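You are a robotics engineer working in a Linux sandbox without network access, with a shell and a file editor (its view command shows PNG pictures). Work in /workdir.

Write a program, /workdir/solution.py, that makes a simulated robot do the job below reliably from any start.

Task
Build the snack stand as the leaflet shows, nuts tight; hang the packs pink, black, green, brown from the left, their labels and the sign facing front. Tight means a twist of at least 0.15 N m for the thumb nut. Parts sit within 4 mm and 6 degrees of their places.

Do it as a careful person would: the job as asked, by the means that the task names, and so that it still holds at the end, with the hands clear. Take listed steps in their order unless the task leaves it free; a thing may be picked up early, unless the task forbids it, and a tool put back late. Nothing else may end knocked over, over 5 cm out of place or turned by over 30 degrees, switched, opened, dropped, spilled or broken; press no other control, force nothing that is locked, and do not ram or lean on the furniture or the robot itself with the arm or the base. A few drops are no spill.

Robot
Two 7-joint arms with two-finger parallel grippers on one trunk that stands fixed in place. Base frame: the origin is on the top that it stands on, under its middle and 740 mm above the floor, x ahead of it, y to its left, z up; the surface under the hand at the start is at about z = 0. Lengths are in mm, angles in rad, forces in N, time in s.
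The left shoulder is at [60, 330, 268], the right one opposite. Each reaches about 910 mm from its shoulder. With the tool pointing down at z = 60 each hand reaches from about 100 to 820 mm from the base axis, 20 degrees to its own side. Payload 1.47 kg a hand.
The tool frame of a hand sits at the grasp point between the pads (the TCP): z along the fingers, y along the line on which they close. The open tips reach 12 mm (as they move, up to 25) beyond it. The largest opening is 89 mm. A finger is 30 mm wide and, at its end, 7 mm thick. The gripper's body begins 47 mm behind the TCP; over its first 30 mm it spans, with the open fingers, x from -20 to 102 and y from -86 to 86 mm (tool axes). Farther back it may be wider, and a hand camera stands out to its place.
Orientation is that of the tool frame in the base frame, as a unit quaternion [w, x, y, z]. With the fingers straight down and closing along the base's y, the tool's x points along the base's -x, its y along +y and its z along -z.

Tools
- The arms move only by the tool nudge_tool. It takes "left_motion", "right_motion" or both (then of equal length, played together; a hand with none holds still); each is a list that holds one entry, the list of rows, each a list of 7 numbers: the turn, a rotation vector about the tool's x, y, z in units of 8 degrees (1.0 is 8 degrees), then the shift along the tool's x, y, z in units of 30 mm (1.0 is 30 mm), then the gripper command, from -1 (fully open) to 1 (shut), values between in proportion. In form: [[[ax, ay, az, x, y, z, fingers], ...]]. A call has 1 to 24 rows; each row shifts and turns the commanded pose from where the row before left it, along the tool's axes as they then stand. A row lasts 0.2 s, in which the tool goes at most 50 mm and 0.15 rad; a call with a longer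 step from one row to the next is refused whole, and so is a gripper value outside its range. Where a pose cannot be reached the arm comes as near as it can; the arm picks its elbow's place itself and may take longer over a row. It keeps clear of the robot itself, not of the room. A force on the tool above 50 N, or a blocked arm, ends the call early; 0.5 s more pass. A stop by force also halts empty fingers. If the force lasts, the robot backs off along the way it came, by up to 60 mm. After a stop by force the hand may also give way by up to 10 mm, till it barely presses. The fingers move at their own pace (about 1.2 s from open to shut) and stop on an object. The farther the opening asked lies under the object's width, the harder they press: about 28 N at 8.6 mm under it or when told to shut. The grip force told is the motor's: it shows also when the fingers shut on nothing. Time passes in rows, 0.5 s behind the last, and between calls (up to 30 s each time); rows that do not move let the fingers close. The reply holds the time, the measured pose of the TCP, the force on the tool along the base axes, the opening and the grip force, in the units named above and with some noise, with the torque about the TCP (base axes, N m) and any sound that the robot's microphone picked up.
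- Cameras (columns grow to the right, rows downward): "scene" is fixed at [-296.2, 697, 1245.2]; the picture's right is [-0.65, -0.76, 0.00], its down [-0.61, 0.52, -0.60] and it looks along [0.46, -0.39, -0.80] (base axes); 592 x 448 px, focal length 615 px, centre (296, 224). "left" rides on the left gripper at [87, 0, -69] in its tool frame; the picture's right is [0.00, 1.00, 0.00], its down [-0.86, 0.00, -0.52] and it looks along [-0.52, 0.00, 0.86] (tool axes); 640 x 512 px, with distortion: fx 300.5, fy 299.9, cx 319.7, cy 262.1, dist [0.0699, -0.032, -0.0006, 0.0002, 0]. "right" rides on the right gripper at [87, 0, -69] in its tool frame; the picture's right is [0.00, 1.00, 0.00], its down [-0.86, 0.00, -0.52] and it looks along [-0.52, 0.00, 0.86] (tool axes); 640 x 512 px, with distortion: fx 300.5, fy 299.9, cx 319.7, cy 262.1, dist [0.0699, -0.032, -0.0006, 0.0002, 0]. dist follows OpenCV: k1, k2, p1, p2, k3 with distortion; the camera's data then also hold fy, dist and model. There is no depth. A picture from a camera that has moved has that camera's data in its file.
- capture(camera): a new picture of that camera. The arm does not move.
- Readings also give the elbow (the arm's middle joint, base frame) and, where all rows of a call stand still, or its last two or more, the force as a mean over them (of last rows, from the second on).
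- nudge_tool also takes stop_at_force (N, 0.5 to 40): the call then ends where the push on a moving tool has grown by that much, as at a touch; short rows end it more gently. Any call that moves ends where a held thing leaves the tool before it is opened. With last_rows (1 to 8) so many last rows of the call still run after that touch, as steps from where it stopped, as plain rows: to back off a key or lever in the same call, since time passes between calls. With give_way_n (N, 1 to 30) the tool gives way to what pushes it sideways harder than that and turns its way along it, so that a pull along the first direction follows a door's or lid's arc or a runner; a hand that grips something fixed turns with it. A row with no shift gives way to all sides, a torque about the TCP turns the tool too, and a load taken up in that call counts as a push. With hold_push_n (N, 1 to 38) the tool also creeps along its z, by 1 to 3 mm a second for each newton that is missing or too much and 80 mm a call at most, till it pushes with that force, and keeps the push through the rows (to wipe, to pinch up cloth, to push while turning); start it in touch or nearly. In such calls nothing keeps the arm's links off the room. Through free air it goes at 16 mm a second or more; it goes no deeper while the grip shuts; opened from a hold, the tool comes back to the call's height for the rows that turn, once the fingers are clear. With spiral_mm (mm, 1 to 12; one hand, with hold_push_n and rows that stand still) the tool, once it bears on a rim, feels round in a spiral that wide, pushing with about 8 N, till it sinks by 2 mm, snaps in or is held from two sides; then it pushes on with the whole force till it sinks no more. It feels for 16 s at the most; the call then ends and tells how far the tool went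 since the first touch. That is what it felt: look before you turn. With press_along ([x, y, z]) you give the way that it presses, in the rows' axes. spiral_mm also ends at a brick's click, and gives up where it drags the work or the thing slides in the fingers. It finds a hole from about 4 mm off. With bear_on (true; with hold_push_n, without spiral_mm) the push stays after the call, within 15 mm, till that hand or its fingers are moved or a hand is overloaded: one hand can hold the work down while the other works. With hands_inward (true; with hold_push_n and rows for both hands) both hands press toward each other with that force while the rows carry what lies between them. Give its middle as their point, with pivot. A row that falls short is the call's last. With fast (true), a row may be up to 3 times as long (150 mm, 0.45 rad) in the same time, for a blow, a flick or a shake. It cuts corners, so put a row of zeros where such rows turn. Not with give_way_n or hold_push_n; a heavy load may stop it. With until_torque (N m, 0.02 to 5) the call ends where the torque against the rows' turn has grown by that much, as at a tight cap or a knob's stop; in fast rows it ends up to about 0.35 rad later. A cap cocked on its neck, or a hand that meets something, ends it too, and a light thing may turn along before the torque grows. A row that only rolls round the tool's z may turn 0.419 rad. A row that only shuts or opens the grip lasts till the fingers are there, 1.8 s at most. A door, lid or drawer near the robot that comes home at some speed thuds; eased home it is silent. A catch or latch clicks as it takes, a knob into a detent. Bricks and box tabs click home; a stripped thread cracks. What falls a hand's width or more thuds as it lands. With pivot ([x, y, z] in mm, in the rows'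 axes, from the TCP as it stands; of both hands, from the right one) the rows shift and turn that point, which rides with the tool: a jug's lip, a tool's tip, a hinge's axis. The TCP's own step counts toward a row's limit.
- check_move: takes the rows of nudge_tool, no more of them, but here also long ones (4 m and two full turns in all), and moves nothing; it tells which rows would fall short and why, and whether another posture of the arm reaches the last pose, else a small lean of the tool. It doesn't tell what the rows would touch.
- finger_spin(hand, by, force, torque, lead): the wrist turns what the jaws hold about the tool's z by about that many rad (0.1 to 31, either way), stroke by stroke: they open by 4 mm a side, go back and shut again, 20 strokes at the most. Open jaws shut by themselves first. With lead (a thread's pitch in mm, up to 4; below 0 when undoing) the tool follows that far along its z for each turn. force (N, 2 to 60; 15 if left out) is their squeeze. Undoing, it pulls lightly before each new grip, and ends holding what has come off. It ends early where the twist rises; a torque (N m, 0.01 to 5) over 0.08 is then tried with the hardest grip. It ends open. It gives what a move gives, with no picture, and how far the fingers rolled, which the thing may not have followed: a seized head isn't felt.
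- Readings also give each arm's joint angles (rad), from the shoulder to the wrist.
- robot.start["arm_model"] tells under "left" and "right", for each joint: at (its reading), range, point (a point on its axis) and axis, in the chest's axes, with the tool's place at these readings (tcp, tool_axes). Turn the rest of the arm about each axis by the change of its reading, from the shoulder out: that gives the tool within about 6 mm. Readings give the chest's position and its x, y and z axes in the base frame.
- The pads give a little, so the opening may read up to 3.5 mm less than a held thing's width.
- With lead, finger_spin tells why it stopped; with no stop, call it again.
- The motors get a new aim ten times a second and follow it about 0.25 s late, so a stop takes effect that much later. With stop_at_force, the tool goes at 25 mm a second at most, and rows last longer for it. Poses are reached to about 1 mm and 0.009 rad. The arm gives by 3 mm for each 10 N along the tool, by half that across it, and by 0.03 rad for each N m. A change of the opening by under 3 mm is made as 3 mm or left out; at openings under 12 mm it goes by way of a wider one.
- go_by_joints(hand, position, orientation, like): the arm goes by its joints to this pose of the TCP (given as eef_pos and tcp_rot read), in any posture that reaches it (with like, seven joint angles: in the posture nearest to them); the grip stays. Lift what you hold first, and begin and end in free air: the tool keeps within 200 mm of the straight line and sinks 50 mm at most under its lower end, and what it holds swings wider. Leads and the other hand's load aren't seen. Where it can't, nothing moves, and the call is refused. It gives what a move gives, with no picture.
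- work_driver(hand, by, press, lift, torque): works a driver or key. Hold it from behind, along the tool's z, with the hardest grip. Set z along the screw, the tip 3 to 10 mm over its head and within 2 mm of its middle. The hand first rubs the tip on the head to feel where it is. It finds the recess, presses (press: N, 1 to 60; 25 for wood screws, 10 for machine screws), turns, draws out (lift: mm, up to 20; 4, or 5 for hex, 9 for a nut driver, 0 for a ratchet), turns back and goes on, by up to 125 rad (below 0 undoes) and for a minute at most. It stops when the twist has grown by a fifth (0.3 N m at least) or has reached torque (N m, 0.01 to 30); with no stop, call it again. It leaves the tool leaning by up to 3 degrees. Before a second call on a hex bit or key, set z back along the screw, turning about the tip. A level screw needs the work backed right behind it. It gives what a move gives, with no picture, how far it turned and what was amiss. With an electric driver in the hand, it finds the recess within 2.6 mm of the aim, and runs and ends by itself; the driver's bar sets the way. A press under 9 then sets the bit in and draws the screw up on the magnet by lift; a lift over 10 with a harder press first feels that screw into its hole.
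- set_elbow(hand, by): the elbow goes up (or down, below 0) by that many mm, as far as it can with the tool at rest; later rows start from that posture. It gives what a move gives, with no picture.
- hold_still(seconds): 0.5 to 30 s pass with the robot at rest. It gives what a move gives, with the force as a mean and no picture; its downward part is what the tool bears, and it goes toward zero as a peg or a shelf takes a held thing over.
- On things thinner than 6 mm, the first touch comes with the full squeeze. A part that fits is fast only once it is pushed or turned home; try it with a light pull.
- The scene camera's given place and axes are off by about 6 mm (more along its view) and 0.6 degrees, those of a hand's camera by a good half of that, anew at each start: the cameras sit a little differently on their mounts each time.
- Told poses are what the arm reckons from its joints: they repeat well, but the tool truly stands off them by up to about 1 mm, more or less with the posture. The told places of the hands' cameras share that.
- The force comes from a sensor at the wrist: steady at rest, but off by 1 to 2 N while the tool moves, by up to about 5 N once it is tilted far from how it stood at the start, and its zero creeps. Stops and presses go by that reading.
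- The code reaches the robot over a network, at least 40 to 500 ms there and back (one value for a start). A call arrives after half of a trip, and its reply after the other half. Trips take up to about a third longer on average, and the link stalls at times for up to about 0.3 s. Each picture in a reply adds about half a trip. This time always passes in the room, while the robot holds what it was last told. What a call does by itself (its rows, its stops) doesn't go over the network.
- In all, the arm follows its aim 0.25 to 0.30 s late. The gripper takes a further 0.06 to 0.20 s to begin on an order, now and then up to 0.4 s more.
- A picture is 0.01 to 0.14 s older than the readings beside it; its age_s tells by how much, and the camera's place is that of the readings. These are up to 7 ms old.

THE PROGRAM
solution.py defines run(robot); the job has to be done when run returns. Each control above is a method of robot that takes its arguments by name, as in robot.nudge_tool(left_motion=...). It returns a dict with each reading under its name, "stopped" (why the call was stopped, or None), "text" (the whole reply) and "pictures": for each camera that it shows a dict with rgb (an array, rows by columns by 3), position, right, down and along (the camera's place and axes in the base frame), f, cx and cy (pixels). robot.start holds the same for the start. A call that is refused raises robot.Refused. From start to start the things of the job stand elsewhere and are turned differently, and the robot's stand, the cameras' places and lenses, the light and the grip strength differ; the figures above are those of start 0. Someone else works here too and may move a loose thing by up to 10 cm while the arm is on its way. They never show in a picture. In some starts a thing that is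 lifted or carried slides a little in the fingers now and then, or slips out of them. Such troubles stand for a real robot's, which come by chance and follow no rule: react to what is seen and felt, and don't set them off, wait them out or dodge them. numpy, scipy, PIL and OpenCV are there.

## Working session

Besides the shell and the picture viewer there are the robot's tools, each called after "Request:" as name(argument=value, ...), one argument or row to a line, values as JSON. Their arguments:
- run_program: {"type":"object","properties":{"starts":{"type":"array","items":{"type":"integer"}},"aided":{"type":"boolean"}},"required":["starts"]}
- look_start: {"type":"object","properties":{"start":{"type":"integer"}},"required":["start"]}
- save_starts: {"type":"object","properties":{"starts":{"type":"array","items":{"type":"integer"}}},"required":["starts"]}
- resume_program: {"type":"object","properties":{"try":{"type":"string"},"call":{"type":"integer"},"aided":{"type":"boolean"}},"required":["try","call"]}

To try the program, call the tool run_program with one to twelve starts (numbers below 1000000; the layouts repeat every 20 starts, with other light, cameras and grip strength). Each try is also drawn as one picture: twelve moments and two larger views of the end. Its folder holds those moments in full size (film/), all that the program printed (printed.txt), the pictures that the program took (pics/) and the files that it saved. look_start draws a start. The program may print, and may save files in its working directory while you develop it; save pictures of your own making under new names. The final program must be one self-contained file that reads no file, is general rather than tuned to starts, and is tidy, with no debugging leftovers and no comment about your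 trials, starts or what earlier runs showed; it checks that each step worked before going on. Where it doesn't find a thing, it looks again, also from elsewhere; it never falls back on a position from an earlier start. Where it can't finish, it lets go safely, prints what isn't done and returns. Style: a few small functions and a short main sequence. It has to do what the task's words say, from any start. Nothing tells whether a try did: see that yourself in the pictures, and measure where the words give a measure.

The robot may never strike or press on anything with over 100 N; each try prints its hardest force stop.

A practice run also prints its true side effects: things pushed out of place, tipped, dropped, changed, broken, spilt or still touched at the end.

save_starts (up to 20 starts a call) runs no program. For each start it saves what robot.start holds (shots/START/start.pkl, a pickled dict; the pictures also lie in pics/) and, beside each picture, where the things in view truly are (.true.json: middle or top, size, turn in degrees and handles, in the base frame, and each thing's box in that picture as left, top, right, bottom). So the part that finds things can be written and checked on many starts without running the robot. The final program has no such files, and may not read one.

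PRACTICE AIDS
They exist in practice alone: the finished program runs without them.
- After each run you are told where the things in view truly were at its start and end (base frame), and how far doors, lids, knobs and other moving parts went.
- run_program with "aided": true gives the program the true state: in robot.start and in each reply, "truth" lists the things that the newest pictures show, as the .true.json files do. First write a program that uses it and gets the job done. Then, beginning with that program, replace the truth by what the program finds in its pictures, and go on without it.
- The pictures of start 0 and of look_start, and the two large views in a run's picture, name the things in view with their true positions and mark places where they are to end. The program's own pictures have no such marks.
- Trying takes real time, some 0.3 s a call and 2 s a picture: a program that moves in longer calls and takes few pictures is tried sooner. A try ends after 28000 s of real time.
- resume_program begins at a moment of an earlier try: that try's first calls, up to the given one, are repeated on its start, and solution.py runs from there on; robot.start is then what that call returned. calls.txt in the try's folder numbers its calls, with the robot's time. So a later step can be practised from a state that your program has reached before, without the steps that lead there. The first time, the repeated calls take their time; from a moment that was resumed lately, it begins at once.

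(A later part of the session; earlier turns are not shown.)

```bash
cd /workdir; cat src/h_hands.py src/i_job.py
```

```text
# ---------------------------------------------------------------- taking, carrying and letting go

IN_HAND = np.array([1.5, 0.4, 1.5, 1.0, 3, 1.0])
SPARE = 10.0


def grasp_at(point, width, yaw=0.0, pitch=0.0):
    """The tool pose that has the middle of its fingertips at the point, when the jaws are that far apart."""
    return pointing(point, yaw, pitch) @ shift(z=-tip_reach(width))


def pinches(height, face, width, yaws, pitches, spared=()):
    """Ways to pinch a part about a height on its z, by a face (half width, half height): cost, width and the tool's pose."""
    patch = np.array(list(itertools.product(np.linspace(-face[0], face[0], 9), [0], np.linspace(-face[1], face[1], 9))))
    found = []
    for pitch, aside, depth in itertools.product(pitches, range(-12, 13, 3), np.arange(-4.5, 10, 1.5)):
        pad = pointing((0, 0, 0), 0, pitch) @ shift(aside, 0, depth)
        x, _, z = apply(inv(pad), patch).T
        share = np.mean((np.abs(x) < 14) & (z < 0))
        if share > 0.25 and all(abs(x) > 19 or z > 3 for x, _, z in (apply(inv(pad), (0, 0, up - height)) for up in spared)):
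            tool = pad @ shift(z=-tip_reach(width))
            found += [(1 / share + abs(aside) / 10, width, flat(height * Z, yaw) @ tool) for yaw in yaws]
    return found


def leaning(tools):
    """For each tool pose, a cost for its lean; infinite where that is too much."""
    lean = np.degrees(np.arccos(np.clip(-tools[:, 2, 2], -1, 1)))
    return np.where((lean < 57) & (np.abs(tools[:, 2, 1]) < 0.55), lean / 12, np.inf)


def crowding(arm, part, tools, widths):
    """For each tool pose at a part, a cost for its lean and the open hand's lack of room; infinite where it won't do."""
    others, costs = [thing for thing in arm.room if thing is not part and thing.name != "clutter"], leaning(tools)
    hands = {width: hand_balls(width + SPARE) for width in set(widths)}
    balls = np.array([placed(tool, hands[width]) for tool, width in zip(tools, widths)])
    costs[apart(balls, np.vstack([arm.chain.column, arm.other.chain.column])) < 4] = np.inf
    for height in (-0.5, 5, 12, 25, 45, 70):
        left = np.isfinite(costs)
        if left.any():
            gaps = clearance(others, balls[left] + (0, 0, height, 0)).min(1)
            costs[left] += np.where(gaps > 0.9, 0.1 * np.maximum(0, 5 - gaps) ** 2 * (height > 0), np.inf)
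    return costs


def approach(pose):
    """The poses by which a hand comes to a grasp: high over it, just short of it, and there."""
    return shift(z=max(45, 98 - pose[2, 3])) @ pose, shift(z=25) @ pose, pose


def plan_grasp(arm, part, goals, skew=0.0, rise=0.0, lead=np.eye(4)):
    """A good grasp with which the arm can bring the part to one of the goals: the grasp, its width and that goal.

    With skew the hand comes turned by so many degrees, and the jaws set the part square.
    The part has to rise by so much as it is taken, and the lead, a pose in the goal's frame, has to be in reach too."""
    def reaches(tool, rise=0.0):
        key, (high, *rest) = tuple(np.round(tool[:3] / (0.1, 0.1, 0.1, 60)).flat), approach(tool)
        if key not in hopeless and not len(arm.choices(high, rest + [shift(z=rise) @ tool], 0.06)):
            hopeless.add(key)
        return key not in hopeless

    costs, widths, grasps = map(np.array, zip(*part.grasps))
    tools, hopeless = part.rest @ grasps @ turn(Z, skew), set()
    costs += sum(6 * (norm(((tools - missed) / (1, 1, 1, 30)).reshape(-1, 16)) < 1) for missed in part.misses)
    order = np.argsort(costs + leaning(tools))[:np.isfinite(leaning(tools)).sum()]
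    for batch in (order[first:first + 300] for first in range(0, len(order), 300)):
        totals = costs[batch] + crowding(arm, part, tools[batch], widths[batch])
        for k in filter(lambda k: reaches(tools[k], rise), batch[np.argsort(totals)[:np.isfinite(totals).sum()]]):
            ends = crowding(arm, part, np.array(goals) @ grasps[k], [widths[k]] * len(goals))
            for j in np.argsort(ends, kind="stable")[:np.isfinite(ends).sum()]:
                if reaches(goals[j] @ grasps[k]) and reaches(goals[j] @ lead @ grasps[k]):
                    return grasps[k], widths[k], goals[j]
    return None


def take(part, grasps, width, opening, slack, later=()):
    """Grips the part with each of these hands at its grasp (in the part's frame), after a last look from above."""
    part.rest, seen = part.pose, {}
    for arm, grasp in grasps.items():
        arm.grip(opening)
        high, *rest = approach(part.rest @ grasp)
        if not arm.travel(high, rest + [part.rest @ change @ grasp for change in later]):
            part.misses.append(rest[-1])
            raise Failed(f"the {arm.side} hand can't reach the {part.name}")
    for arm, grasp in grasps.items():
        part.check([arm.capture()], slack, frame(part.rest[:3, :3].T, part.core))
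        seen[arm] = approach(part.rest @ grasp)
    if not any(move({arm: poses[k] for arm, poses in seen.items()}, step, stop_at_force=6) for k, step in ((1, 5), (2, 3))):
        play({arm: [(arm.aim, 0)] for arm in grasps})
        if all(-2 < arm.width - width < 2 for arm in grasps):
            part.origin = part.origin if part.grips else part.rest
            for arm, grasp in grasps.items():
                part.grips[arm], arm.narrowest = inv(grasp), width - 2
            return
        play({arm: [(arm.aim, opening)] for arm in grasps})
    part.misses += [poses[2] for poses in seen.values()]
    move({arm: poses[0] for arm, poses in seen.items()}, 12)
    raise Failed(f"the {part.name} was missed")


def carry(part, goal, step=20.0, **options):
    """Moves the hands that hold the part so that it goes straight to the goal."""
    start = part.pose
    count = max(stages(arm.aim, goal @ inv(start) @ arm.aim, step, step / 5) for arm in part.grips)
    return play({arm: [(pose @ inv(start) @ arm.aim, arm.asked) for pose in between(start, goal, count)]
                 for arm in part.grips}, **options)


def bring(part, goals, *then):
    """Takes a part in one hand through free air to the first of the goals that works; the moves after it are in its frame."""
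    (arm, grip), = part.grips.items()
    if not any(arm.travel(goal @ inv(grip), [goal @ change @ inv(grip) for change in then], upright=True) for goal in goals):
        raise Failed(f"there is no free way for the {part.name}")


def actual(part, arm=None):
    """Where a held part is, by the measured place of (one of) its hands."""
    arm = arm or next(iter(part.grips))
    return arm.here @ part.grips[arm]


def regard(arm, part, pictures=None):
    """Measures how the part sits in the hand, also where it has slid. Gives the pictures."""
    pictures, about, held = pictures or [arm.capture()], inv(part.grips[arm]), actual(part, arm)
    pose, score = fit(part, held, pictures, IN_HAND, about, (5, 3, 2, 2))
    note(part.name, "in hand", pose, score, untwist(inv(held @ about) @ pose @ about))
    if score < 0.7:
        slid = [held @ about @ twist((x, 0, z, 0, angle, 0)) @ inv(about)
                for x in (-5, 0, 5) for z in (-4, 0, 4, 8, 12) for angle in (-12, 0, 12)]
        near, fair = fit(part, held, pictures, 2 * IN_HAND, about)
        far, best = best_fit(part, slid, pictures, 2 * IN_HAND, about)
        note(part.name, "slid?", far, fair, best, untwist(inv(held @ about) @ far @ about))
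        if max(fair, best) > score + 0.15:
            pose = far if best > fair + 0.08 else near
    part.grips[arm] = inv(arm.here) @ pose
    return pictures


def regard_together(part):
    """Measures a part in two hands; where these disagree, from the pose that suits both. Gives each hand's pictures."""
    views = {arm: regard(arm, part) for arm in part.grips}
    poses = [actual(part, arm) for arm in views]
    if norm((poses[0] - poses[1])[:3, 3]) > 7:
        pose, _ = best_fit(part, poses, sum(views.values(), []), (2, 5, 5, 1, 2, 1))
        note(part.name, "together", pose, _)
        for arm, pictures in views.items():
            part.grips[arm] = inv(arm.here) @ pose
            regard(arm, part, pictures)
    return views


def lower(part, goal, force):
    """Lowers a held part to the goal, or till it bears with that force. Tells how far over the goal it then is."""
    end = shift(z=-0.55 * force) @ goal
    carry(part, end, np.clip(norm((end - part.pose)[:3, 3]) / 23, 1, 5), stop_at_force=force)
    return actual(part)[2, 3] - goal[2, 3]


def feel_height(part, rest):
    """Lowers a part onto something where it would have that pose at rest. The touch tells how deep it sits in the hand."""
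    (arm, _), = part.grips.items()
    error = lower(part, shift(z=-4) @ rest, 3) - 4
    note("felt", error)
    part.grips[arm] = inv(arm.here) @ shift(z=-error) @ actual(part)


def enter(part, goals, depth):
    """Tries one goal after the other, each that deep in an opening, till the part goes in. Gives the one that worked."""
    for goal in goals:
        carry(part, shift(z=max(depth + 2, (part.pose - goal)[2, 3])) @ goal)
        left = lower(part, goal, 3.5)
        note("enter", left)
        if left < depth / 2:
            return goal
        carry(part, shift(z=3) @ part.pose)
    raise Failed(f"the {part.name} doesn't go in")


def press_home(part, seat, force):
    left = lower(part, seat, force)
    note("home", left)
    if abs(left) > 2.8:
        raise Failed(f"the {part.name} doesn't go home")


def dither(goal, x, y, count=13):
    """Poses to try in turn: the goal, then others by steps of x and y along its axes."""
    steps = itertools.product(range(-4, 5) if x else [0], range(-4, 5) if y else [0])
    return [goal @ shift(i * x, j * y) for i, j in sorted(steps, key=norm)[:count]]


def let_go(part, opening, away=60.0):
    """Opens the hands that hold the part and raises them."""
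    hands, part.rest, part.grips = list(part.grips), actual(part), {}
    for arm in hands:
        arm.narrowest = -np.inf
    play({arm: [(arm.aim, opening)] for arm in hands})
    move({arm: shift(z=away) @ arm.aim for arm in hands}, 12)


def verify(part, seat, arms, slack, limits=(3, 3, 3, 6, 6, 6)):
    """Checks that pictures show the part at its seat, if need be from other sides, and counts it as fitted."""
    part.fitted = False
    for attempt in range(3):
        part.rest, yaws = seat, np.array(AROUND) + 30 * attempt
        pictures = look(arms[0], part.middle, 280, 45, yaws) if attempt else [arm.capture() for arm in arms]
        with contextlib.suppress(Failed):
            part.check(pictures, slack)
            if (np.abs(untwist(inv(seat) @ part.rest)) < limits).all():
                part.fitted = True
                return
    raise Failed(f"the {part.name} doesn't sit as it should")


# ---------------------------------------------------------------- the job

STANDING = (2.5, 1.5, 0.3, 0.05, 0.5, 0.4)
POST_GRASPS = [(abs(wrap(yaw)) / 200, 16.0, grasp_at((0, 0, 143), 16, yaw, pitch) @ shift(z=-back)) for yaw in range(0, 360, 30)
               for pitch, back in ((0, 0), (-15, 0), (15, 0), (-30, 0), (-45, 0), (-45, 5))]
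NUT_GRASPS = pinches(6, (3.5, 5.5), 25.6, range(0, 360, 20), range(-36, 37, 12))
HOOK_GRASPS = (pinches(24, (7, 6.5), 16.6, (0, 180), range(-135, 136, 15))
               + pinches(23, (8, 7.5), 14.6, (90, -90), range(-135, 136, 15), [7.9]))
HOOK_WAYS = [shift(z=2 + 3 * (lie[2, 2] > 0.5)) @ lie for lie in HOOK_LIES]
NUT_WAYS = dither(shift(z=2), 7, 7, 9)
PACK_WAYS = [flat(136.5 * Z, yaw) for yaw in range(-45, 46, 15)]
PACK_GRASPS = [(0.5 + side / 2 + (7 - depth) / 2, 3.0,
                shift(0, 25 * side, -depth) @ turn(X, -lean * side) @ grasp_at((0, 0, 0), 3, yaw))
               for side in (1, -1) for lean in range(0, 41, 5) for yaw in (90, -90) for depth in (7, 3, -1)]


class Job:
    """The two arms and all that stands around them."""

    def __init__(self, robot):
        self.base = Part("base", BASE, [20], (380, 470), BOTH_WAYS)
        self.board = Part("parts board", BOARD, [4], (240, 320), [way @ turn(Z, 90) @ shift(112) for way in BOTH_WAYS])
        self.rail = Part("rail", RAIL, [30], (360, 470), [shift(0, y, 14) @ way for y in (0, -20, 20) for way in BOTH_WAYS])
        self.sign = Part("sign", SIGN, [85], (250, 440), dither(shift(z=5), 0, 15, 7), (15, 15, 0.1, 0.01, 3, 5))
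        self.leaflet = Part("leaflet", LEAFLET, [10], (400, 650), [shift(x, y, 6) @ turn(Y, 30) for x in (-95, -70)
                                                                   for y in (-60, -40, -20, 0)], (20, 20, 1, 1, 2, 3))
        self.posts = [Part("post", POST, grasps=POST_GRASPS) for _ in SOCKETS]
        self.nuts = [Part("thumb nut", NUT, [12], (16, 40), NUT_WAYS, (6, 6, 3, 8, 8, 1), NUT_GRASPS) for _ in HOLES]
        self.hooks = [Part("hook", HOOK, [10, 20, 30], (8, 38), HOOK_WAYS, (8, 8, 8, 15, 15, 15), HOOK_GRASPS)
                      for _ in NOTCHES]
        self.packs = [Part(paint + " pack", pack_shape(paint), [143], (55, 100), PACK_WAYS, (8, 8, 1, 1, 1, 8), PACK_GRASPS)
                      for paint in ("pink", "black", "green", "brown")]
        self.side_wall = Thing("side wall", [(None, [box(-500, 900, -400, 0, 0, 1200)])])
        self.clutter = Thing("clutter", [(None, [box(130, 680, -700, 700, -300, 0)])], shift(z=202))
        self.walls = Thing("walls", WALLS, np.eye(4))
        self.room = [self.walls, self.side_wall, self.clutter, self.base, self.board, self.rail, self.sign,
                     self.leaflet, *self.posts, *self.nuts, *self.hooks, *self.packs]
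        self.parts = [*self.posts, self.rail, *self.nuts, *self.hooks, *self.packs, self.sign]
        self.letdowns, self.surveys, self.troubles, reading = [], 0, (Failed, robot.Refused), dict(robot.start)
        self.left, self.right = self.arms = [Arm(robot, side, reading, self.room) for side in ("left", "right")]
        self.left.other, self.right.other = self.right, self.left
        self.side_wall.rest = shift(y=wall_foot(Picture(reading["pictures"]["right"], self.right.pose[:3, 3], 89, MOUNT)))


def lettering(sign, pictures):
    """How strongly print shows on the sign's front, in the picture that has the best view of it."""
    row, found = apply(sign.rest, [[(-2, y, z) for z in range(52, 75, 3)] for y in range(-90, 91)]), []
    for picture in pictures:
        pixels = picture.pixels(row)
        if apply(inv(sign.rest), picture.pose[:3, 3])[0] < -50 and sample(mask_of(picture, "orange"), pixels)[..., 1].all():
            bright = sample(picture.even, pixels).mean((1, 2))
            found.append(np.std(bright[5:] - bright[:-5]) / bright.mean())
    return max(found, default=np.inf)


def search(parts, views):
    """Takes one set of pictures after the other till each of the parts has a place. Gives the last set."""
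    for pictures in views:
        parts = [part for part in parts if not part.fitted and not part.spot(pictures) and part.rest is None]
        if not parts:
            return pictures
    raise Failed(f"the {parts[0].name} is not to be seen")


def table_views(job):
    for _ in range(4):
        job.surveys += 1
        yield overview(job.left, 25 * job.surveys - 25) + overview(job.right, 25 * job.surveys - 25)


def tray_views(job, pictures):
    """Close pictures of the packs, wherever the wide ones show their paints."""
    for turned in (0, 20, -20, 45):
        spots = [spot[:3, 3] for pack in job.packs if not pack.fitted for spot in pack.spots(pictures)
                 if spot[1, 3] < job.base.rest[1, 3] - 230]
        if spots:
            middle = np.mean(spots, 0) + 130 * Z
            yield look(job.right, middle, 280 + turned, 40, turned + np.array([180, 0, 150, 30, -150, -30]))
        pictures = overview(job.right, turned + 15)
        yield pictures


def survey(job):
    """Finds the parts on the table. What is already built goes with the base."""
    before, sign, job.clutter.rest = job.base.rest, job.sign.rest, shift(z=202)
    pictures = search((job.base, job.board, job.rail, job.sign, job.leaflet), table_views(job))
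    if lettering(job.sign, pictures) < 0.06 if sign is None else sign[:3, 0] @ job.sign.rest[:3, 0] < 0:
        job.sign.rest = job.sign.rest @ turn(Z, 180)
    if before is not None and norm((job.base.rest - before)[:3, 3]) > 5:
        for part in (part for part in job.parts if part.fitted):
            part.rest = job.base.rest @ inv(before) @ part.rest
    for post, stand in zip(job.posts, POST_STANDS):
        post.rest = post.rest if post.fitted else job.board.rest @ stand
    round_up(job, pictures)
    if not job.packs[-1].fitted:
        search(job.packs, tray_views(job, pictures[-3:]))
        park(job.right)
    job.clutter.rest = shift(z=58)


# ---------------------------------------------------------------- posts, rail and sign

def set_post(job, post, place):
    arm, socket = job.left, Part("socket", SOCKET)
    socket.rest = job.base.rest @ place
    if not post.grips:
        post.check(look(arm, apply(post.rest, (0, 0, 170)), 200, 25, (-90, 0, 90)), (2, 2, 0.5, 1, 1, 0.1))
        goals = [flat(socket.rest[:3, 3] + 15 * Z, yaw) for yaw in sorted(range(-180, 180, 30), key=abs)]
        if not (plan := plan_grasp(arm, post, goals)):
            raise Failed("there is no room to grasp the post")
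        grasp, width, post.goal = plan
        take(post, {arm: grasp}, width, 32, (1, 1, 0.3, 0.5, 0.5, 0.1))
        carry(post, shift(z=70) @ post.pose, 8)
    bring(post, [shift(z=30) @ post.goal @ turn(Z, yaw) for yaw in (0, -30, 30)], shift(z=-75))
    carry(post, shift(z=-30) @ post.pose, 5, stop_at_force=5)
    socket.check(regard(arm, post), (3, 3, 0.1, 0.1, 0.1, 0.1))
    goal = enter(post, dither(flat(socket.rest[:3, 3] - 7 * Z, yaw_of(post.pose)), 0.8, 0.8), 7)
    press_home(post, shift(z=-23) @ goal, 8)
    let_go(post, 30)
    verify(post, flat(socket.rest[:3, 3] - 30 * Z), [arm], (1, 1, 1, 0.5, 0.5, 0.1), (4, 4, 3, 3, 3, 9))


def lift_long(job, part, seat, height, width):
    """Takes the rail or the sign in both hands, the right way round, and holds it just behind and over its seat."""
    sides = np.sign(seat[1, 1]) * np.array([1, -1])
    grasps = {arm: grasp_at((0, 95 * side, height), width, -90 * side) for arm, side in zip(job.arms, sides)}
    aside, slack = seat @ shift(32, 0, 34), (3, 3, 0.3, 0.03, 2, 1)
    if not part.grips:
        raised = shift(z=215 - part.rest[2, 3]) @ part.rest
        if part.rest[1, 1] * seat[1, 1] > 0:
            take(part, grasps, width, 14, slack, [inv(part.rest) @ pose for pose in (raised, aside)])
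        else:
            take(part, {job.left: grasps[job.left]}, width, 14, slack, [inv(part.rest) @ raised])
        carry(part, shift(z=32) @ part.pose, 4)
        carry(part, shift(z=215 - part.pose[2, 3]) @ part.pose)
    if len(part.grips) == 1:
        free = next(arm for arm in job.arms if arm not in part.grips)
        park(free)
        meeting = shift(30, 0, 30) @ aside
        bring(part, [meeting], inv(meeting) @ seat)
        regard(free.other, part, [free.other.capture()] + look(free, part.middle, 300, 45, (0, 180, 30, -30, 150, -150), 1))
        park(free)
        carry(part, meeting)
        take(part, {free: grasps[free]}, width, 14, slack, [inv(meeting) @ seat])
    carry(part, shift(z=max(0, (aside - part.pose)[2, 3])) @ part.pose)
    carry(part, aside)


def bridge(job, part, seat, half, depth, marks, step):
    """Lowers a long part by that depth into a seat at each of its ends, the left one first. Gives its pose there.

    For each hand, a mark is a part that shows where the seat is, the seat's point on it and how far that part may be off."""
    def spanning(left, right, at, side):
        along = unit(left - right) * facing
        back = unit(np.cross(along, Z))
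        return frame(np.c_[back, along, np.cross(back, along)], at - side * facing * half * along)

    def near(point, x, y):
        return [pose[:3, 3] for pose in dither(frame(seat[:3, :3], point), x, y, 21)]

    facing, views, rims = np.sign(seat[1, 1]), regard_together(part), []
    for arm, (mark, point, slack) in zip(job.arms, marks):
        mark.check(views[arm], slack)
        rims.append(apply(mark.rest, point))
    for k, (arm, side) in enumerate(zip(job.arms, (1, -1))):
        end = (0, side * facing * half, 0)
        rims[k] = np.r_[(rims[k] + apply(actual(part), end) - apply(actual(part, arm), end))[:2], seat[2, 3] + depth]
    (left, right), inward = rims, 0 if step[1] else 3
    note("rims", left, right, norm(left - right))
    slanted = [spanning(left, right + 9 * Z, end - 7 * Z, 1) @ shift(y=-inward * facing) for end in near(left, *step)]
    goal = enter(part, slanted, 7)
    left = apply(goal, (0, facing * half, -9))
    goal = enter(part, [spanning(left, end - 7 * Z, end - 7 * Z, -1) for end in near(right, step[0], 1.0)], 7)
    seat = flat(np.r_[goal[:2, 3], seat[2, 3]], yaw_of(goal))
    carry(part, shift(z=depth - 16) @ seat, 2, stop_at_force=8)
    press_home(part, seat, 8)
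    return seat


def set_rail(job, rail):
    seat = job.base.rest @ shift(22.5, 0, 178)
    lift_long(job, rail, seat, 16.5, 5.8)
    posts = sorted(job.posts, key=lambda post: -post.rest[1, 3])
    marks = [(post, (0, 0, 193), (1.5, 1.5, 0.2, 0.7, 0.7, 0.1)) for post in posts]
    seat = bridge(job, rail, seat, 190, 21, marks, (1.2, 1.2))
    let_go(rail, 20)
    verify(rail, seat, job.arms, (2, 2, 2, 0.5, 2, 0.5), (4, 4, 3, 1, 6, 2))


def set_sign(job, sign):
    """Sets the sign in the clips, leaning on their backs. Once there it stays: the loose stand would come up with it."""
    seat = job.rail.rest @ SLOT
    if sign.grips or norm((sign.rest - seat)[:3, 3]) > 20:
        park(*(arm for arm in job.arms if not sign.grips))
        lift_long(job, sign, seat, 72, 4)
        ends = [apply(SLOT, (0, 161 * side * np.sign(seat[1, 1]), 22)) for side in (1, -1)]
        seat = bridge(job, sign, seat, 161, 22, [(job.rail, end, STANDING) for end in ends], (0.6, 0))
        carry(sign, sign.pose @ turn(Y, 3), 2, stop_at_force=4)
        let_go(sign, 20)
    verify(sign, seat @ turn(Y, 1.5), job.arms, (0.2, 1, 0.2, 0.03, 2, 0.05), (4, 4, 3, 1, 6, 2))
```

```bash
cd /workdir; cat src/j_small.py src/k_main.py src/zdev.py
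```

```text
# ---------------------------------------------------------------- nuts and hooks

TIGHT = 0.2  # N m: the twist that is asked for, with a margin for the sensor


def settle(job, part):
    """Sets a small part down on what lies right under it: pictures tell its height less well than its place."""
    gaps = []
    for ground in (job.walls, job.board, job.base):
        points, (low, high) = apply(inv(ground.rest) @ part.rest, part.balls()[:, None, :3]), ground.bounds.swapaxes(0, 1)
        gaps += list((points - high)[((points > low) & (points < high))[..., :2].all(-1), 2])
    part.rest = shift(z=-min((gap for gap in gaps if abs(gap) < 3.8), default=0)) @ part.rest


def sightings(job, model, pictures, near, reach):
    """The scores and poses at which the pictures show a small part like the model, within that reach of a place."""
    seeds, found = [], []
    for spot in model.spots(pictures) + model.spots(pictures, 0.3):
        if norm(spot[:2, 3] - near[:2]) < reach and all(norm(spot[:3, 3] - seed) > 7 for seed in seeds):
            seeds.append(spot[:3, 3])
            levels = [0] + [top - 2 for ground, top in ((job.base, 22), (job.board, 30))
                            if ground.distance(seeds[-1] + top * Z) < 8]
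            guesses = [shift(z=level) @ spot @ way for level in levels for way in model.ways]
            pose, score = best_fit(model, guesses, pictures, model.slack)
            depth, across, _ = apply(inv(job.leaflet.rest) @ pose, model.core)
            if score > 0.2 and -8 < apply(pose, model.core)[2] < 70 and (depth < -12 or abs(across) > 215):
                found.append((score, pose))
    return found


def round_up(job, pictures, near=np.zeros(3), reach=np.inf):
    """Gives the loose nuts and hooks, the likeliest first, the places at which the pictures show them within that reach."""
    def rank(entry):
        middle = apply(entry[1], kind[0].core)
        letdowns = sum(norm(middle - place) < 15 for place in job.letdowns)
        return job.board.distance(middle, 999.0) / 2000 + letdowns / 4 - entry[0]

    for kind in (job.nuts, job.hooks):
        loose = [part for part in kind if not part.fitted]
        found = sightings(job, kind[0], pictures, near, reach + 15) if loose else []
        found += [(min(part.score, 0.5), part.rest) for part in loose
                  if part.rest is not None and norm(part.middle - near) > reach]
        found.sort(key=lambda entry: -entry[0])
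        middles = [apply(pose, kind[0].core) for _, pose in found]
        found = [(score, pose) for k, (score, pose) in enumerate(found)
                 if all(norm(middles[k] - other) > (13 if score >= 0.5 else 22) for other in middles[:k])]
        for part, (part.score, part.rest) in zip(loose, sorted(found, key=rank) + 4 * [(0.0, None)]):
            if part.rest is not None:
                settle(job, part)
                note("round up", part.name, part.middle.round(), part.rest, part.score)


def inspect(job, kind):
    """Looks at the likeliest loose part of a kind from close by, or for it anew. Gives those that it could measure."""
    first = next(part for part in kind if not part.fitted)
    for attempt in range(6):
        if first.rest is not None:
            near = first.middle
            round_up(job, look(job.left, near, yaws=np.array(AROUND) + 25 * attempt, count=3), near, 60)
            if measured := [part for part in kind if not part.fitted and part.score > 0.55]:
                return measured
            job.letdowns.append(near)
        if first.rest is None or attempt % 2:
            round_up(job, overview(job.left, 40 * attempt) + (overview(job.right, 40 * attempt) if attempt else []))
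    raise Failed(f"a {first.name} is not to be found")


def offer(part, goal):
    """Carries a part to just beside its goal, where the camera sees both. Gives the picture."""
    (arm, grip), = part.grips.items()
    poses = approach(goal @ inv(grip))
    if not any(arm.travel(frame(at=-aside * unit(poses[0][:3, 0] * (1, 1, 0))) @ poses[0], poses) for aside in (25, 12, 0)):
        raise Failed(f"there is no free way for the {part.name}")
    return regard(arm, part)


def choose(job, measured, seats, lies):
    """One of the measured parts and a plan for it: to a seat, else onto the posts' block, to be taken anew from there."""
    small = job.nuts + job.hooks + [job.walls]
    for skew, aim, part in itertools.product((0, 7, -7, 14, -14), ("seat", "upright", "lying"), measured):
        stops = [job.board.rest @ shift(z=30) @ lie for lie in lies]
        stops = [stop for stop in stops if clearance(small, placed(stop, part.balls()), [part]).min() > 3]
        goals = {"seat": seats if skew == 0 else [], "upright": [stop for stop in stops if stop[2, 2] > 0.9],
                 "lying": [stop for stop in stops if stop[1, 2] > 0.8 and (part.middle[2] < 33 or part.rest[1, 2] < 0.7)]}[aim]
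        if goals and (plan := plan_grasp(job.left, part, goals, skew)):
            note("plan", aim, skew, plan[1], part.rest @ plan[0], plan[2] @ plan[0])
            return part, aim == "seat", skew, plan
    job.letdowns += [part.middle for part in measured]
    raise Failed(f"there is no room to grasp a {measured[0].name}")


def fetch(job, part, kind, seats, lies):
    """Takes a loose part of a kind so that it can go to one of the seats, and notes that seat as its goal."""
    arm = job.left
    park(job.right)
    for _ in range(4):
        measured = inspect(job, kind)
        arm.grip(part.grasps[0][1] + SPARE)
        chosen, direct, skew, (grasp, width, part.goal) = choose(job, measured, seats, lies)
        part.rest, chosen.rest = chosen.rest, part.rest
        take(part, {arm: grasp @ turn(Z, skew)}, width, width + SPARE, (2, 2, 0.1, 1, 1, 3))
        part.grips[arm] = inv(grasp)
        carry(part, shift(z=24) @ part.pose, 4)
        arm.move(shift(z=max(30, 115 - arm.aim[2, 3])) @ arm.aim)
        if direct:
            return
        offer(part, part.goal)
        carry(part, shift(z=15) @ part.goal)
        lower(part, part.goal, 2.5)
        let_go(part, width + SPARE)
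    raise Failed(f"the {part.name} can't be turned as needed")


def set_nut(job, nut, hole):
    """Sets a nut on the stud in a hole of the rail, down to where the thread begins."""
    if not nut.grips:
        fetch(job, nut, job.nuts, [job.rail.rest @ hole @ flat(14 * Z, yaw) for yaw in range(0, 360, 20)], [np.eye(4)])
    pictures = offer(nut, nut.goal)
    job.rail.check(pictures, STANDING)
    post, _ = fit(Thing("post", [("any", [STUD])]), job.rail.rest @ hole @ shift(z=-172), pictures,
                  (0.5, 0.5, 0.1, 0.01, 0.01, 0.01), reaches=(4, 2.5, 2), spacing=1.5)
    seat = enter(nut, dither(flat(apply(post, (0, 0, 186)), yaw_of(nut.goal)), 0.9, 0.9), 7)
    let_go(nut, 36)
    verify(nut, seat, [job.left], (1, 1, 3, 2, 2, 0.1))


def run_down(arm):
    """Turns the nut in the hand down in short strokes, for the rail leaves little room, and gives the twist reached.

    Each stroke presses down, so that the loose post doesn't turn along."""
    def tool(angle, press=0.0):
        return shift(z=-press) @ start @ turn(Z, angle)

    def reach_back(angle):
        arm.grip(33)
        arm.move(tool(angle))

    start, most = arm.aim, 0.0
    stroke = [(tool(-23), 0), (tool(-23, 4), 0), (tool(0, 4), 0), (tool(23, 4), 0),
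              (tool(23), 0), (tool(23), 33), (tool(0), 33), (tool(-23), 33)]
    reach_back(-23)
    for _ in range(25):
        if play({arm: 3 * stroke}, until_torque=0.12):
            reach_back(-23)
            zero = arm.torque[2]
            play({arm: stroke[:2]})
            for angle in range(-19, 23, 4):
                arm.move(tool(angle, 4))
                if (most := max(most, arm.torque[2] - zero)) > 1.4 * TIGHT:
                    break
            arm.move(shift(z=4) @ arm.aim)
            if most > TIGHT:
                break
            reach_back(-23)
    reach_back(0)
    return most


def tighten(job, nut, hole):
    plate = job.rail.rest @ hole @ shift(z=8)
    arm = job.left if plate[1, 3] > job.rail.rest[1, 3] else job.right
    park(arm.other)
    grasp = grasp_at(np.r_[nut.rest[:2, 3], plate[2, 3] + 5], 26, yaw_of(plate) - 90 * np.sign(hole[1, 3]))
    take(nut, {arm: inv(nut.rest) @ grasp}, 25.6, 36, (2, 2, 0.3, 0.1, 0.1, 0.1), [turn(Z, 23), turn(Z, -23)])
    nut.grips = {}
    most = run_down(arm)
    note("twist", most)
    arm.narrowest = -np.inf
    arm.move(shift(z=60) @ arm.aim, 12)
    verify(nut, flat(np.r_[nut.rest[:2, 3], plate[2, 3]]), [arm], (1.5, 1.5, 3, 1, 1, 0.1))
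    if most <= TIGHT:
        raise Failed("a nut doesn't get tight")


def set_hook(job, hook, notch):
    """Sets a hook astride the rail beside its notch, then into the notch."""
    if not hook.grips:
        fetch(job, hook, job.hooks, [job.rail.rest @ notch], HOOK_LIES)
    job.rail.check(offer(hook, job.rail.rest @ notch), STANDING)
    beside = shift(0, -7 * np.sign(notch[1, 3]), 6)
    astride = enter(hook, dither(job.rail.rest @ notch @ beside @ shift(z=4), 1, 0, 7), 15) @ shift(z=-4)
    feel_height(hook, astride)
    carry(hook, shift(z=3) @ hook.pose)
    enter(hook, [goal for y in (0, 0.5) for goal in dither(astride @ inv(beside) @ shift(y=y), 0, 1, 7)], 6)
    let_go(hook, 24)
    verify(hook, job.rail.rest @ notch, [job.left], (1.5, 2, 2, 3, 3, 3), (3, 3, 3, 6, 8, 8))


# ---------------------------------------------------------------- packs

HOVERING = np.array([-84, 0, 59])
THREADING = ((-62, 0, 14), (-50, 0, 14), (-39, 0, 8), (-25.5, 0, 8))
HANGING = np.array([-25.5, 0, 2.7])


def watch(job, pack, hook):
    """Measures a pack in the right hand and its hook with the left hand's camera, from behind the stand if it gets there."""
    yaws = np.array((-150, -135, 180, -120) if job.right.aim[1, 3] < pack.pose[1, 3] else (165, 180, -165, -150, -135))
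    behind = yaws if job.rail.rest[0, 0] > 0 else 180 - yaws
    job.left.grip(14)
    pictures = regard(job.right, pack, look(job.left, pack.pose[:3, 3], 290, 55, np.r_[behind, 180 - behind], 1))
    with contextlib.suppress(Failed):  # from the front, the pack hides the hook
        hook.check(pictures, (2, 1, 0.5, 1, 2, 3))


def set_pack(job, pack, hook, notch):
    """The right hand threads a pack on a hook, unless it hangs there already."""
    def at(point):
        return frame(job.rail.rest[:3, :3], apply(hook.rest, point))

    arm, hook.rest = job.right, job.rail.rest @ notch
    if not pack.grips and norm((pack.rest - at(HANGING))[:3, 3]) > 25:
        park(job.left)
        if not (plan := plan_grasp(arm, pack, [at(HANGING)], rise=165, lead=frame(at=HOVERING - HANGING - 45 * Z))):
            raise Failed(f"there is no room to grasp the {pack.name}")
        take(pack, {arm: plan[0]}, 3.0, 20, (3, 1, 0.3, 0.3, 1, 3), [shift(z=165)])
        carry(pack, shift(z=165) @ pack.pose, 10)
    if pack.grips:
        park(job.left)
        bring(pack, [at(HOVERING)], *(frame(at=point - HOVERING) for point in (THREADING[0], HANGING)))
        carry(pack, at(THREADING[0]), 5, stop_at_force=3)
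        watch(job, pack, hook)
        carry(pack, at(THREADING[0]))
        if any(carry(pack, at(point), 2, stop_at_force=3) for point in THREADING[1:]) \
                or lower(pack, at(HANGING - 8 * Z), 3) < 2:
            for point in (*THREADING[::-1], HOVERING):
                carry(pack, at(point))
            raise Failed(f"the {pack.name} missed its hook")
        let_go(pack, 14)
    verify(pack, at(HANGING), [job.left], (6, 2, 2, 4, 4, 6), (15, 6, 5, 12, 12, 25))


# ---------------------------------------------------------------- the main sequence

def draw_back(arm):
    """Frees a hand that has no proper hold. What is still caught in its fingers is first lowered till it bears."""
    if arm.asked == 0:
        if arm.width > 1.5:
            arm.move(shift(z=min(0, 30 - arm.aim[2, 3])) @ arm.aim, 4, stop_at_force=3)
        arm.narrowest = -np.inf
        arm.grip(max(14, arm.width + SPARE))
    if arm.aim[2, 3] < 400:
        arm.move(shift(z=60) @ arm.aim, 5, stop_at_force=10)


def put_back(part):
    """Takes a held part back to where it came from."""
    if len(part.grips) > 1 and part.origin[:3, 0] @ part.pose[:3, 0] < 0:
        part.origin = part.origin @ turn(Z, 180)
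    above = shift(z=60) @ part.origin
    if len(part.grips) > 1:
        carry(part, shift(z=max(0, (part.pose - above)[2, 3])) @ above)
    else:
        bring(part, [above], inv(above) @ part.origin)
    for arm in part.grips:
        regard(arm, part)
    carry(part, above)
    with contextlib.suppress(Failed):
        enter(part, dither(part.origin, 1, 0, 7), 7)
    lower(part, part.origin, 3)
    let_go(part, max(14, max(arm.width for arm in part.grips) + SPARE))


def recover(job, part, keep):
    """After a mishap: backs the hands off and, unless the part stays in hand, looks where things are now."""
    for arm in job.arms:
        if arm not in part.grips:
            draw_back(arm)
    if part.grips:
        carry(part, shift(z=45) @ part.pose, 4, stop_at_force=12)
    if part.grips and not keep:
        put_back(part)
    if not part.grips:
        park(*job.arms)
        survey(job)


def persist(job, step, part, *arguments):
    """Does a step, and tries it again after a mishap."""
    for attempt in range(6):
        try:
            if attempt:
                recover(job, part, keep=attempt % 3 > 0)
            elif not job.surveys:
                survey(job)
            return step(job, part, *arguments)
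        except job.troubles as trouble:
            print(f"{part.name}: {trouble}")
    raise Failed(f"the {part.name} could not be fitted")


def steps(job):
    yield from ((set_post, post, socket) for post, socket in zip(job.posts, SOCKETS))
    yield set_rail, job.rail
    yield from ((set_nut, nut, hole) for nut, hole in zip(job.nuts, HOLES))
    yield from ((tighten, nut, hole) for nut, hole in zip(job.nuts, HOLES))
    yield from ((set_hook, hook, notch) for hook, notch in zip(job.hooks, NOTCHES))
    yield from ((set_pack, *trio) for trio in zip(job.packs, job.hooks, NOTCHES))
    yield set_sign, job.sign


def withdraw(job):
    """Sets down what a hand still holds, and takes the hands away."""
    for part in (part for part in job.parts if part.grips):
        with contextlib.suppress(*job.troubles):
            put_back(part)
    for arm in job.arms:
        with contextlib.suppress(*job.troubles):
            draw_back(arm)
            park(arm)


def run(robot):
    job = Job(robot)
    to_do = list(steps(job))
    try:
        while to_do:
            persist(job, *to_do[0])
            del to_do[0]
    except Exception as trouble:
        print(f"Stopped: {trouble}. Not done:", ", ".join(f"{step.__name__} ({part.name})" for step, part, *_ in to_do))
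    withdraw(job)
# development wrappers: logging + picture dumps + checkpoints
import pickle,builtins,time,os,traceback
np.set_printoptions(precision=3,suppress=True,linewidth=200)
_log=open('log.txt','w')
def log(*a,**k): builtins.print(*a,**k,file=_log,flush=True)
def print(*a): log('PRINT',*a); builtins.print(*a)
def show(T): return f"{T[:3,3].round(1)} y{yaw_of(T):.1f} z{T[:3,2].round(3)[:2]}"
def note(*a): log('    *',*[show(x) if np.shape(x)==(4,4) else round(float(x),2) if isinstance(x,(float,np.floating)) else x for x in a])
_N=[0]; CAP=[2500]
_call=Arm.call
def call(self,control,**kw):
    if self.reading['t']>CAP[0]: raise RuntimeError('dev time cap')
    _N[0]+=1
    try: s=_call(self,control,**kw)
    except self.robot.Refused as e:
        _N[0]-=1; log('   REFUSED',control,np.round(kw.get('position',[]),0),np.round(kw.get('like',[]),2),str(e)[:300]); raise
    o={k:v for k,v in kw.items() if k not in('left_motion','right_motion','position','orientation','like','hand')}
    r=self.reading; _TRUTH.append((_N[0],r.get('truth')))
    extra=[l for l in r['text'].split('\n') if not l.startswith(('t:','left_','right_','chest','left joints','right joints','stopped'))]
    for a in [self]+[self.other]*(self.other.side+'_motion' in kw):
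        T=a.pose; n=len(kw.get(a.side+'_motion',[[]])[0])
        log(f"  #{_N[0]} {a.side[0]} {control[:5]}{n or ''} t{r['t']} p{T[:3,3].round(1)} y{yaw_of(T@DOWN):.1f} z{T[:3,2].round(3)[:2]} w{a.width}/{r[a.side+'_gripper_force']:.0f} F{a.force} M{a.torque}",(str(a.joints.round(1))+('' if np.abs(a.joints-kw['like']).max()<0.15 else ' UNLIKE '+str(np.round(kw['like'],1)))) if control[:2]=='go' else '',o or '',(s or '')[:170],' | '.join(extra)[:300])
    return s
Arm.call=call
_TRUTH=[]
_cap=Arm.capture
class _Spy:
    def __init__(s,robot): s.robot=robot
    def capture(s,**k): s.r=s.robot.capture(**k); return s.r
def capture(self,name=None):
    _N[0]+=1
    robot=self.robot; self.robot=spy=_Spy(robot); p=_cap(self); self.robot=robot
    r=dict(spy.r); data=dict(r['pictures'][self.side]); r['pictures']={self.side:data}; p.truth=r.get('truth')
    r['side']=self.side; r['reading']={k:v for k,v in self.reading.items() if k not in('pictures','text','truth','arm_model')}; r['mount']=self.mount; r['aim']=self.aim
    r['things']=[(t.name,t.pose,{a.side:g for a,g in t.grips.items()}) for t in self.room]; r['other']=(self.other.pose,self.other.width)
    name=name or '%03d%s'%(_N[0],self.side[0]); p.name=name
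    cv2.imwrite(name+'.png',data['rgb'][...,::-1]); data['rgb']=None
    pickle.dump(r,open(name+'.pkl','wb')); log(f'  #{_N[0]} picture',name)
    return p
Arm.capture=capture
def checkpoint(job,name):
    log(f'== {name} after call {_N[0]} t{job.left.reading["t"]} cpu{time.process_time():.0f}')
    pickle.dump(dict(n=_N[0],things=[(t.rest,{a.side:g for a,g in t.grips.items()}) for t in job.room],arms={a.side:(a.aim,a.asked,a.mount) for a in(job.left,job.right)},model=job.left.reading['arm_model'],fitted=[getattr(t,'fitted',None) for t in job.room],extra=[{k:getattr(t,k) for k in('origin','goal','misses') if hasattr(t,k)} for t in job.room],narrow=[a.narrowest for a in job.arms],reading={k:v for k,v in job.left.reading.items() if k not in('pictures','truth')},
        pictures=[getattr(p,'name',None) for p in getattr(job,'pictures',[])],dir=getattr(job,'picdir',os.getcwd())),open(f'state_{name}.pkl','wb'))
def restore(robot,run,name):
    s=pickle.load(open(f'/workdir/runs/{run}/state_{name}.pkl','rb'))
    class R: start={**s['reading'],**robot.start,'pictures':pickle.load(open('/workdir/shots/0/start.pkl','rb'))['pictures']}; Refused=robot.Refused
    job=Job(R); _N[0]=s['n']
    for a in(job.left,job.right): a.robot=robot; a.aim,a.asked,a.mount=s['arms'][a.side]
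    for t,(rest,g) in zip(job.room,s['things']): t.rest=rest; t.grips={getattr(job,k):v for k,v in g.items()}
    for t,f in zip(job.room,s.get('fitted',())): t.fitted=f
    for t,e in zip(job.room,s.get('extra',())): t.__dict__.update(e)
    for a,n in zip(job.arms,s.get('narrow',())): a.narrowest=n
    if 'extra' not in s and name not in('survey','posts'):
        for t in job.posts+[job.rail]: t.fitted=True
    job.surveys=1
    return job

def drive(robot,run=None,name=None,first=0,last=99):
    """runs steps first..last, from a checkpoint if given"""
    if run: job=restore(robot,run,name)
    else: job=Job(robot)
    for k,(step,*args) in enumerate(steps(job)):
        if first<=k<=last:
            persist(job,step,*args)
    withdraw(job); checkpoint(job,'end')
    return job

_persist=persist
def persist(job,step,part,*a):
    k=next(k for k,s in enumerate(steps(job)) if s[0] is step and s[1] is part)
    log(f'-- step {k} {step.__name__}')
    try: _persist(job,step,part,*a)
    except Exception: log(traceback.format_exc()); raise
    checkpoint(job,f's{k+1}')
_survey=survey
def survey(job):
    first=not job.surveys; _survey(job)
    if first: checkpoint(job,'s0')
```

```bash
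cd /workdir; ls runs | tail -30; ls runs/037_start203 | head -40; head -40 runs/037_start203/log.txt | cut -c1-200; cat tmp/t2.py; cat tmp/t3.py
```

```text
034_start194
034_start195
034_start196
034_start198
034_start199
035_start14
036_start200
036_start201
036_start204
036_start205
036_start207
036_start209
036_start210
036_start212
036_start213
036_start214
036_start217
036_start219
037_start202
037_start203
037_start206
037_start208
037_start211
037_start215
037_start216
037_start218
037_start221
037_start225
037_start229
037_start234
003l.pkl
003l.png
005l.pkl
005l.png
007l.pkl
007l.png
009l.pkl
009l.png
014r.pkl
014r.png
016r.pkl
016r.png
018r.pkl
018r.png
020r.pkl
020r.png
024r.pkl
024r.png
026r.pkl
026r.png
029l.pkl
029l.png
031l.pkl
031l.png
034l.pkl
034l.png
042l.pkl
042l.png
048l.pkl
048l.png
050l.pkl
050l.png
052l.pkl
052l.png
055l.pkl
055l.png
062l.pkl
062l.png
068l.pkl
068l.png
-- step 0 set_post
  #1 l nudge1 t1.0 p[462.3  14.7 254.3] y0.0 z[0. 0.] w88.7/0 F[-0.1 -0.1  0.1] M[ 0.02 -0.01  0.  ]    
  #2 l go_by t2.8 p[380.2 192.4 379.2] y19.9 z[-0.257 -0.095] w88.7/0 F[-0.3 -0.1  0. ] M[ 0.02 -0.04  0.  ] [ 0.3 -0.2 -0.   1.8  0.2  1.8 -2.5]   
  #3 picture 003l
  #4 l go_by t5.8 p[288.  329.1 379.2] y130.0 z[ 0.179 -0.217] w88.7/0 F[-0.5 -0.2  0.5] M[ 0.04 -0.05  0.01] [-0.2 -1.  -0.1  2.4  0.2  1.6 -1.1]   
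  #5 picture 005l
  #6 l go_by t10.7 p[330.3 225.6 379.5] y-90.2 z[0.   0.28] w88.7/0 F[ 0.5 -0.2  0. ] M[0.04 0.07 0.03] [ 0.4 -0.5  0.1  2.1 -0.2  1.7  2.1]   
  #7 picture 007l
  #8 l nudge1 t13.2 p[330.5 225.9 379.4] y-90.2 z[0.   0.28] w13.7/0 F[ 0.4  0.3 -0.1] M[-0.03  0.07  0.02]    
  #9 picture 009l
  #10 l nudge1 t16.8 p[330.5 225.9 379.3] y-90.2 z[0.   0.28] w88.3/0 F[ 0.3  0.2 -0.1] M[-0.02  0.06  0.02]    
  #11 l go_by t18.7 p[159.4 330.6 599.5] y-119.7 z[ 0.004 -0.002] w88.3/0 F[-0.3  0.1 -0.1] M[-0.01 -0.03  0.  ] [ 0.5 -0.7 -0.1  1.3 -0.1  2.5  1.4]   
  #12 r nudge1 t19.7 p[ 516.9 -361.   271. ] y-0.2 z[0.   0.01] w88.7/0 F[ 0.2  0.  -0.1] M[-0.01  0.02  0.  ]    
  #13 r go_by t26.6 p[394.1 -60.3 379.6] y0.0 z[-0.275  0.   ] w88.7/0 F[-0.1  0.  -0.4] M[-0.01 -0.01  0.01] [ 0.6  0.1  0.   1.5  0.2  1.8 -2.5]   
  #14 picture 014r
  #15 r go_by t28.9 p[ 329.5 -344.5  379.7] y-90.4 z[-0.     0.276] w88.7/0 F[-0.1  0.5 -0.2] M[-0.07 -0.02  0.  ] [-0.2 -0.6 -0.1  2.2  0.2  1.7 -1.8]   
  #16 picture 016r
  #17 r go_by t32.9 p[ 285.8 -220.   379.5] y179.9 z[ 0.277 -0.   ] w88.7/0 F[ 0.1 -0.2  0.4] M[0.03 0.03 0.02] [ 0.3 -1.   0.2  2.4  0.   1.5  0.4]   
  #18 picture 018r
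  #19 r nudge1 t35.2 p[ 286.  -220.2  379.6] y180.0 z[0.275 0.   ] w14.4/0 F[ 0.2 -0.3  0.4] M[0.04 0.05 0.02]    
  #20 picture 020r
  #21 r nudge1 t38.6 p[ 286.  -220.2  379.5] y180.0 z[0.275 0.   ] w88.3/0 F[ 0.  -0.1  0.5] M[0.02 0.01 0.01]    
  #22 r go_by t40.8 p[ 160.  -330.4  599.7] y120.2 z[ 0.002 -0.001] w88.3/0 F[0.3 0.  0.2] M[0.01 0.04 0.01] [-0.  -0.6  0.   1.3  0.   2.4  1. ]   
    * base spot 2 [283.9 -51.1  -0. ] y1.9 z[0. 0.] 0.64
    * parts board spot 2 [467.8 296.7  -0. ] y6.9 z[-0.  0.] 0.75
    * rail spot 6 [420.5 -34.6  14. ] y1.0 z[-0.  0.] 0.63
    * sign spot 7 [485.2 -31.8   5. ] y1.3 z[-0.026 -0.001] 0.6
    * leaflet spot 16 [534.7 299.8   5.8] y-0.7 z[ 0.504 -0.005] 0.78
    * round up thumb nut [239. 301.  11.] [239.6 300.9   4.6] y-90.1 z[-0.016  0.036] 0.82
    * round up thumb nut [247. 237.  10.] [247.2 237.4   4.3] y-90.0 z[-0.014  0.015] 0.73
    * round up hook [333. 248.  26.] [333.3 247.9  10.7] y6.7 z[0.012 0.002] 0.76
    * round up hook [410. 257.  32.] [413.1 258.9  17.4] y-82.7 z[-0.194 -0.116] 0.7
    * round up hook [223. 372.   9.] [225.  356.4   9. ] y7.1 z[-0.124  0.992] 0.71
    * round up hook [402. 321.  27.] [403.8 321.9  11.5] y7.6 z[-0.121 -0.041] 0.68
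  #23 r go_by t73.0 p[ 354.5 -378.   315.8] y-179.9 z[-0.407  0.002] w88.3/0 F[ 0.1  0.3 -0.4] M[-0.06  0.04  0.03] [-0.1 -0.3 -0.   2.  -0.   1.8 -0.1]   
  #24 picture 024r
  #25 r go_by t76.7 p[ 218.4 -414.5  315.6] y29.9 z[0.352 0.199] w88.3/0 F[ 0.  -0.1  0.3] M[0.   0.02 0.01] [-0.9 -1.2 -0.1  2.7  0.3  1.6  1.8]   
  #26 picture 026r
    * pink pack spot 7 [ 342.9 -370.6  138. ] y12.6 z[ 0.011 -0.003] 0.8
    * black pack spot 7 [ 222.3 -398.   136.7] y12.7 z[-0.017 -0.008] 0.71
from devlib import *
import devlib as D,re
names={'base':'stand base','rail':'notched','sign':'stand sign'}
rows=[]
for run in sorted(glob.glob('/workdir/runs/03[467]_start*'))[int(sys.argv[1])::2]:
    st=int(run.split('start')[1]); name=run.split('/')[-1]
    if not os.path.exists(run+'/state_s0.pkl'): continue
    s=state(name,'s0'); P={'l':[],'r':[]}
    for f in sorted(glob.glob(run+'/0[0-3]??.pkl')):
        if len(P[f[-5]])<3:
            p=load(f,getattr(s,'left' if f[-5]=='l' else 'right').mount)
            if p.opening>50: P[f[-5]].append(p)
    pics=P['l']+P['r']; job=Job(D._R); row={'st':st}
    for part in (job.base,job.board,job.rail,job.sign):
        sc=[]; D.note=lambda *a: sc.append(a[-1]); ok=part.spot(pics)
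        if part is job.board: c=np.mean([x['centre'] for x in truth(st) if x['name']=='post'],0)[:2]; e=part.rest[:2,3]-c
        else: e=apply(part.rest,{'rail':(6,0,0),'sign':(0,0,45)}.get(part.name,(0,0,0)))[:2]-[x for x in truth(st) if names[part.name] in x['name']][0]['centre'][:2] if ok else np.array([99,99])
        row[part.name]=(*e,sc[-1])
    # per-camera base fits
    for k in 'lr':
        pose,sc=fit(job.base,job.base.rest,P[k],LEVEL); row[k]=(*(pose-job.base.rest)[:2,3],sc)
    rows.append(row)
pickle.dump(rows,open(f'/workdir/tmp/rows_{sys.argv[2]}{sys.argv[1]}.pkl','wb'))
import pickle,sys,numpy as np
np.set_printoptions(precision=2,suppress=True,linewidth=170)
for tag in sys.argv[1:]:
    R=sum((pickle.load(open(f'/workdir/tmp/rows_{tag}{k}.pkl','rb')) for k in (0,1)),[])
    for n in ('base','parts board','rail','sign','l','r'):
        A=np.array([r[n] for r in R]); e=np.hypot(A[:,0],A[:,1]); o=np.argsort(-e)[:3]
        print(tag,n,'mean',A.mean(0),'sd',A.std(0),'min score',A[:,2].min().round(2),'worst',[(R[k]['st'],A[k,:2].round(1).tolist()) for k in o])
```

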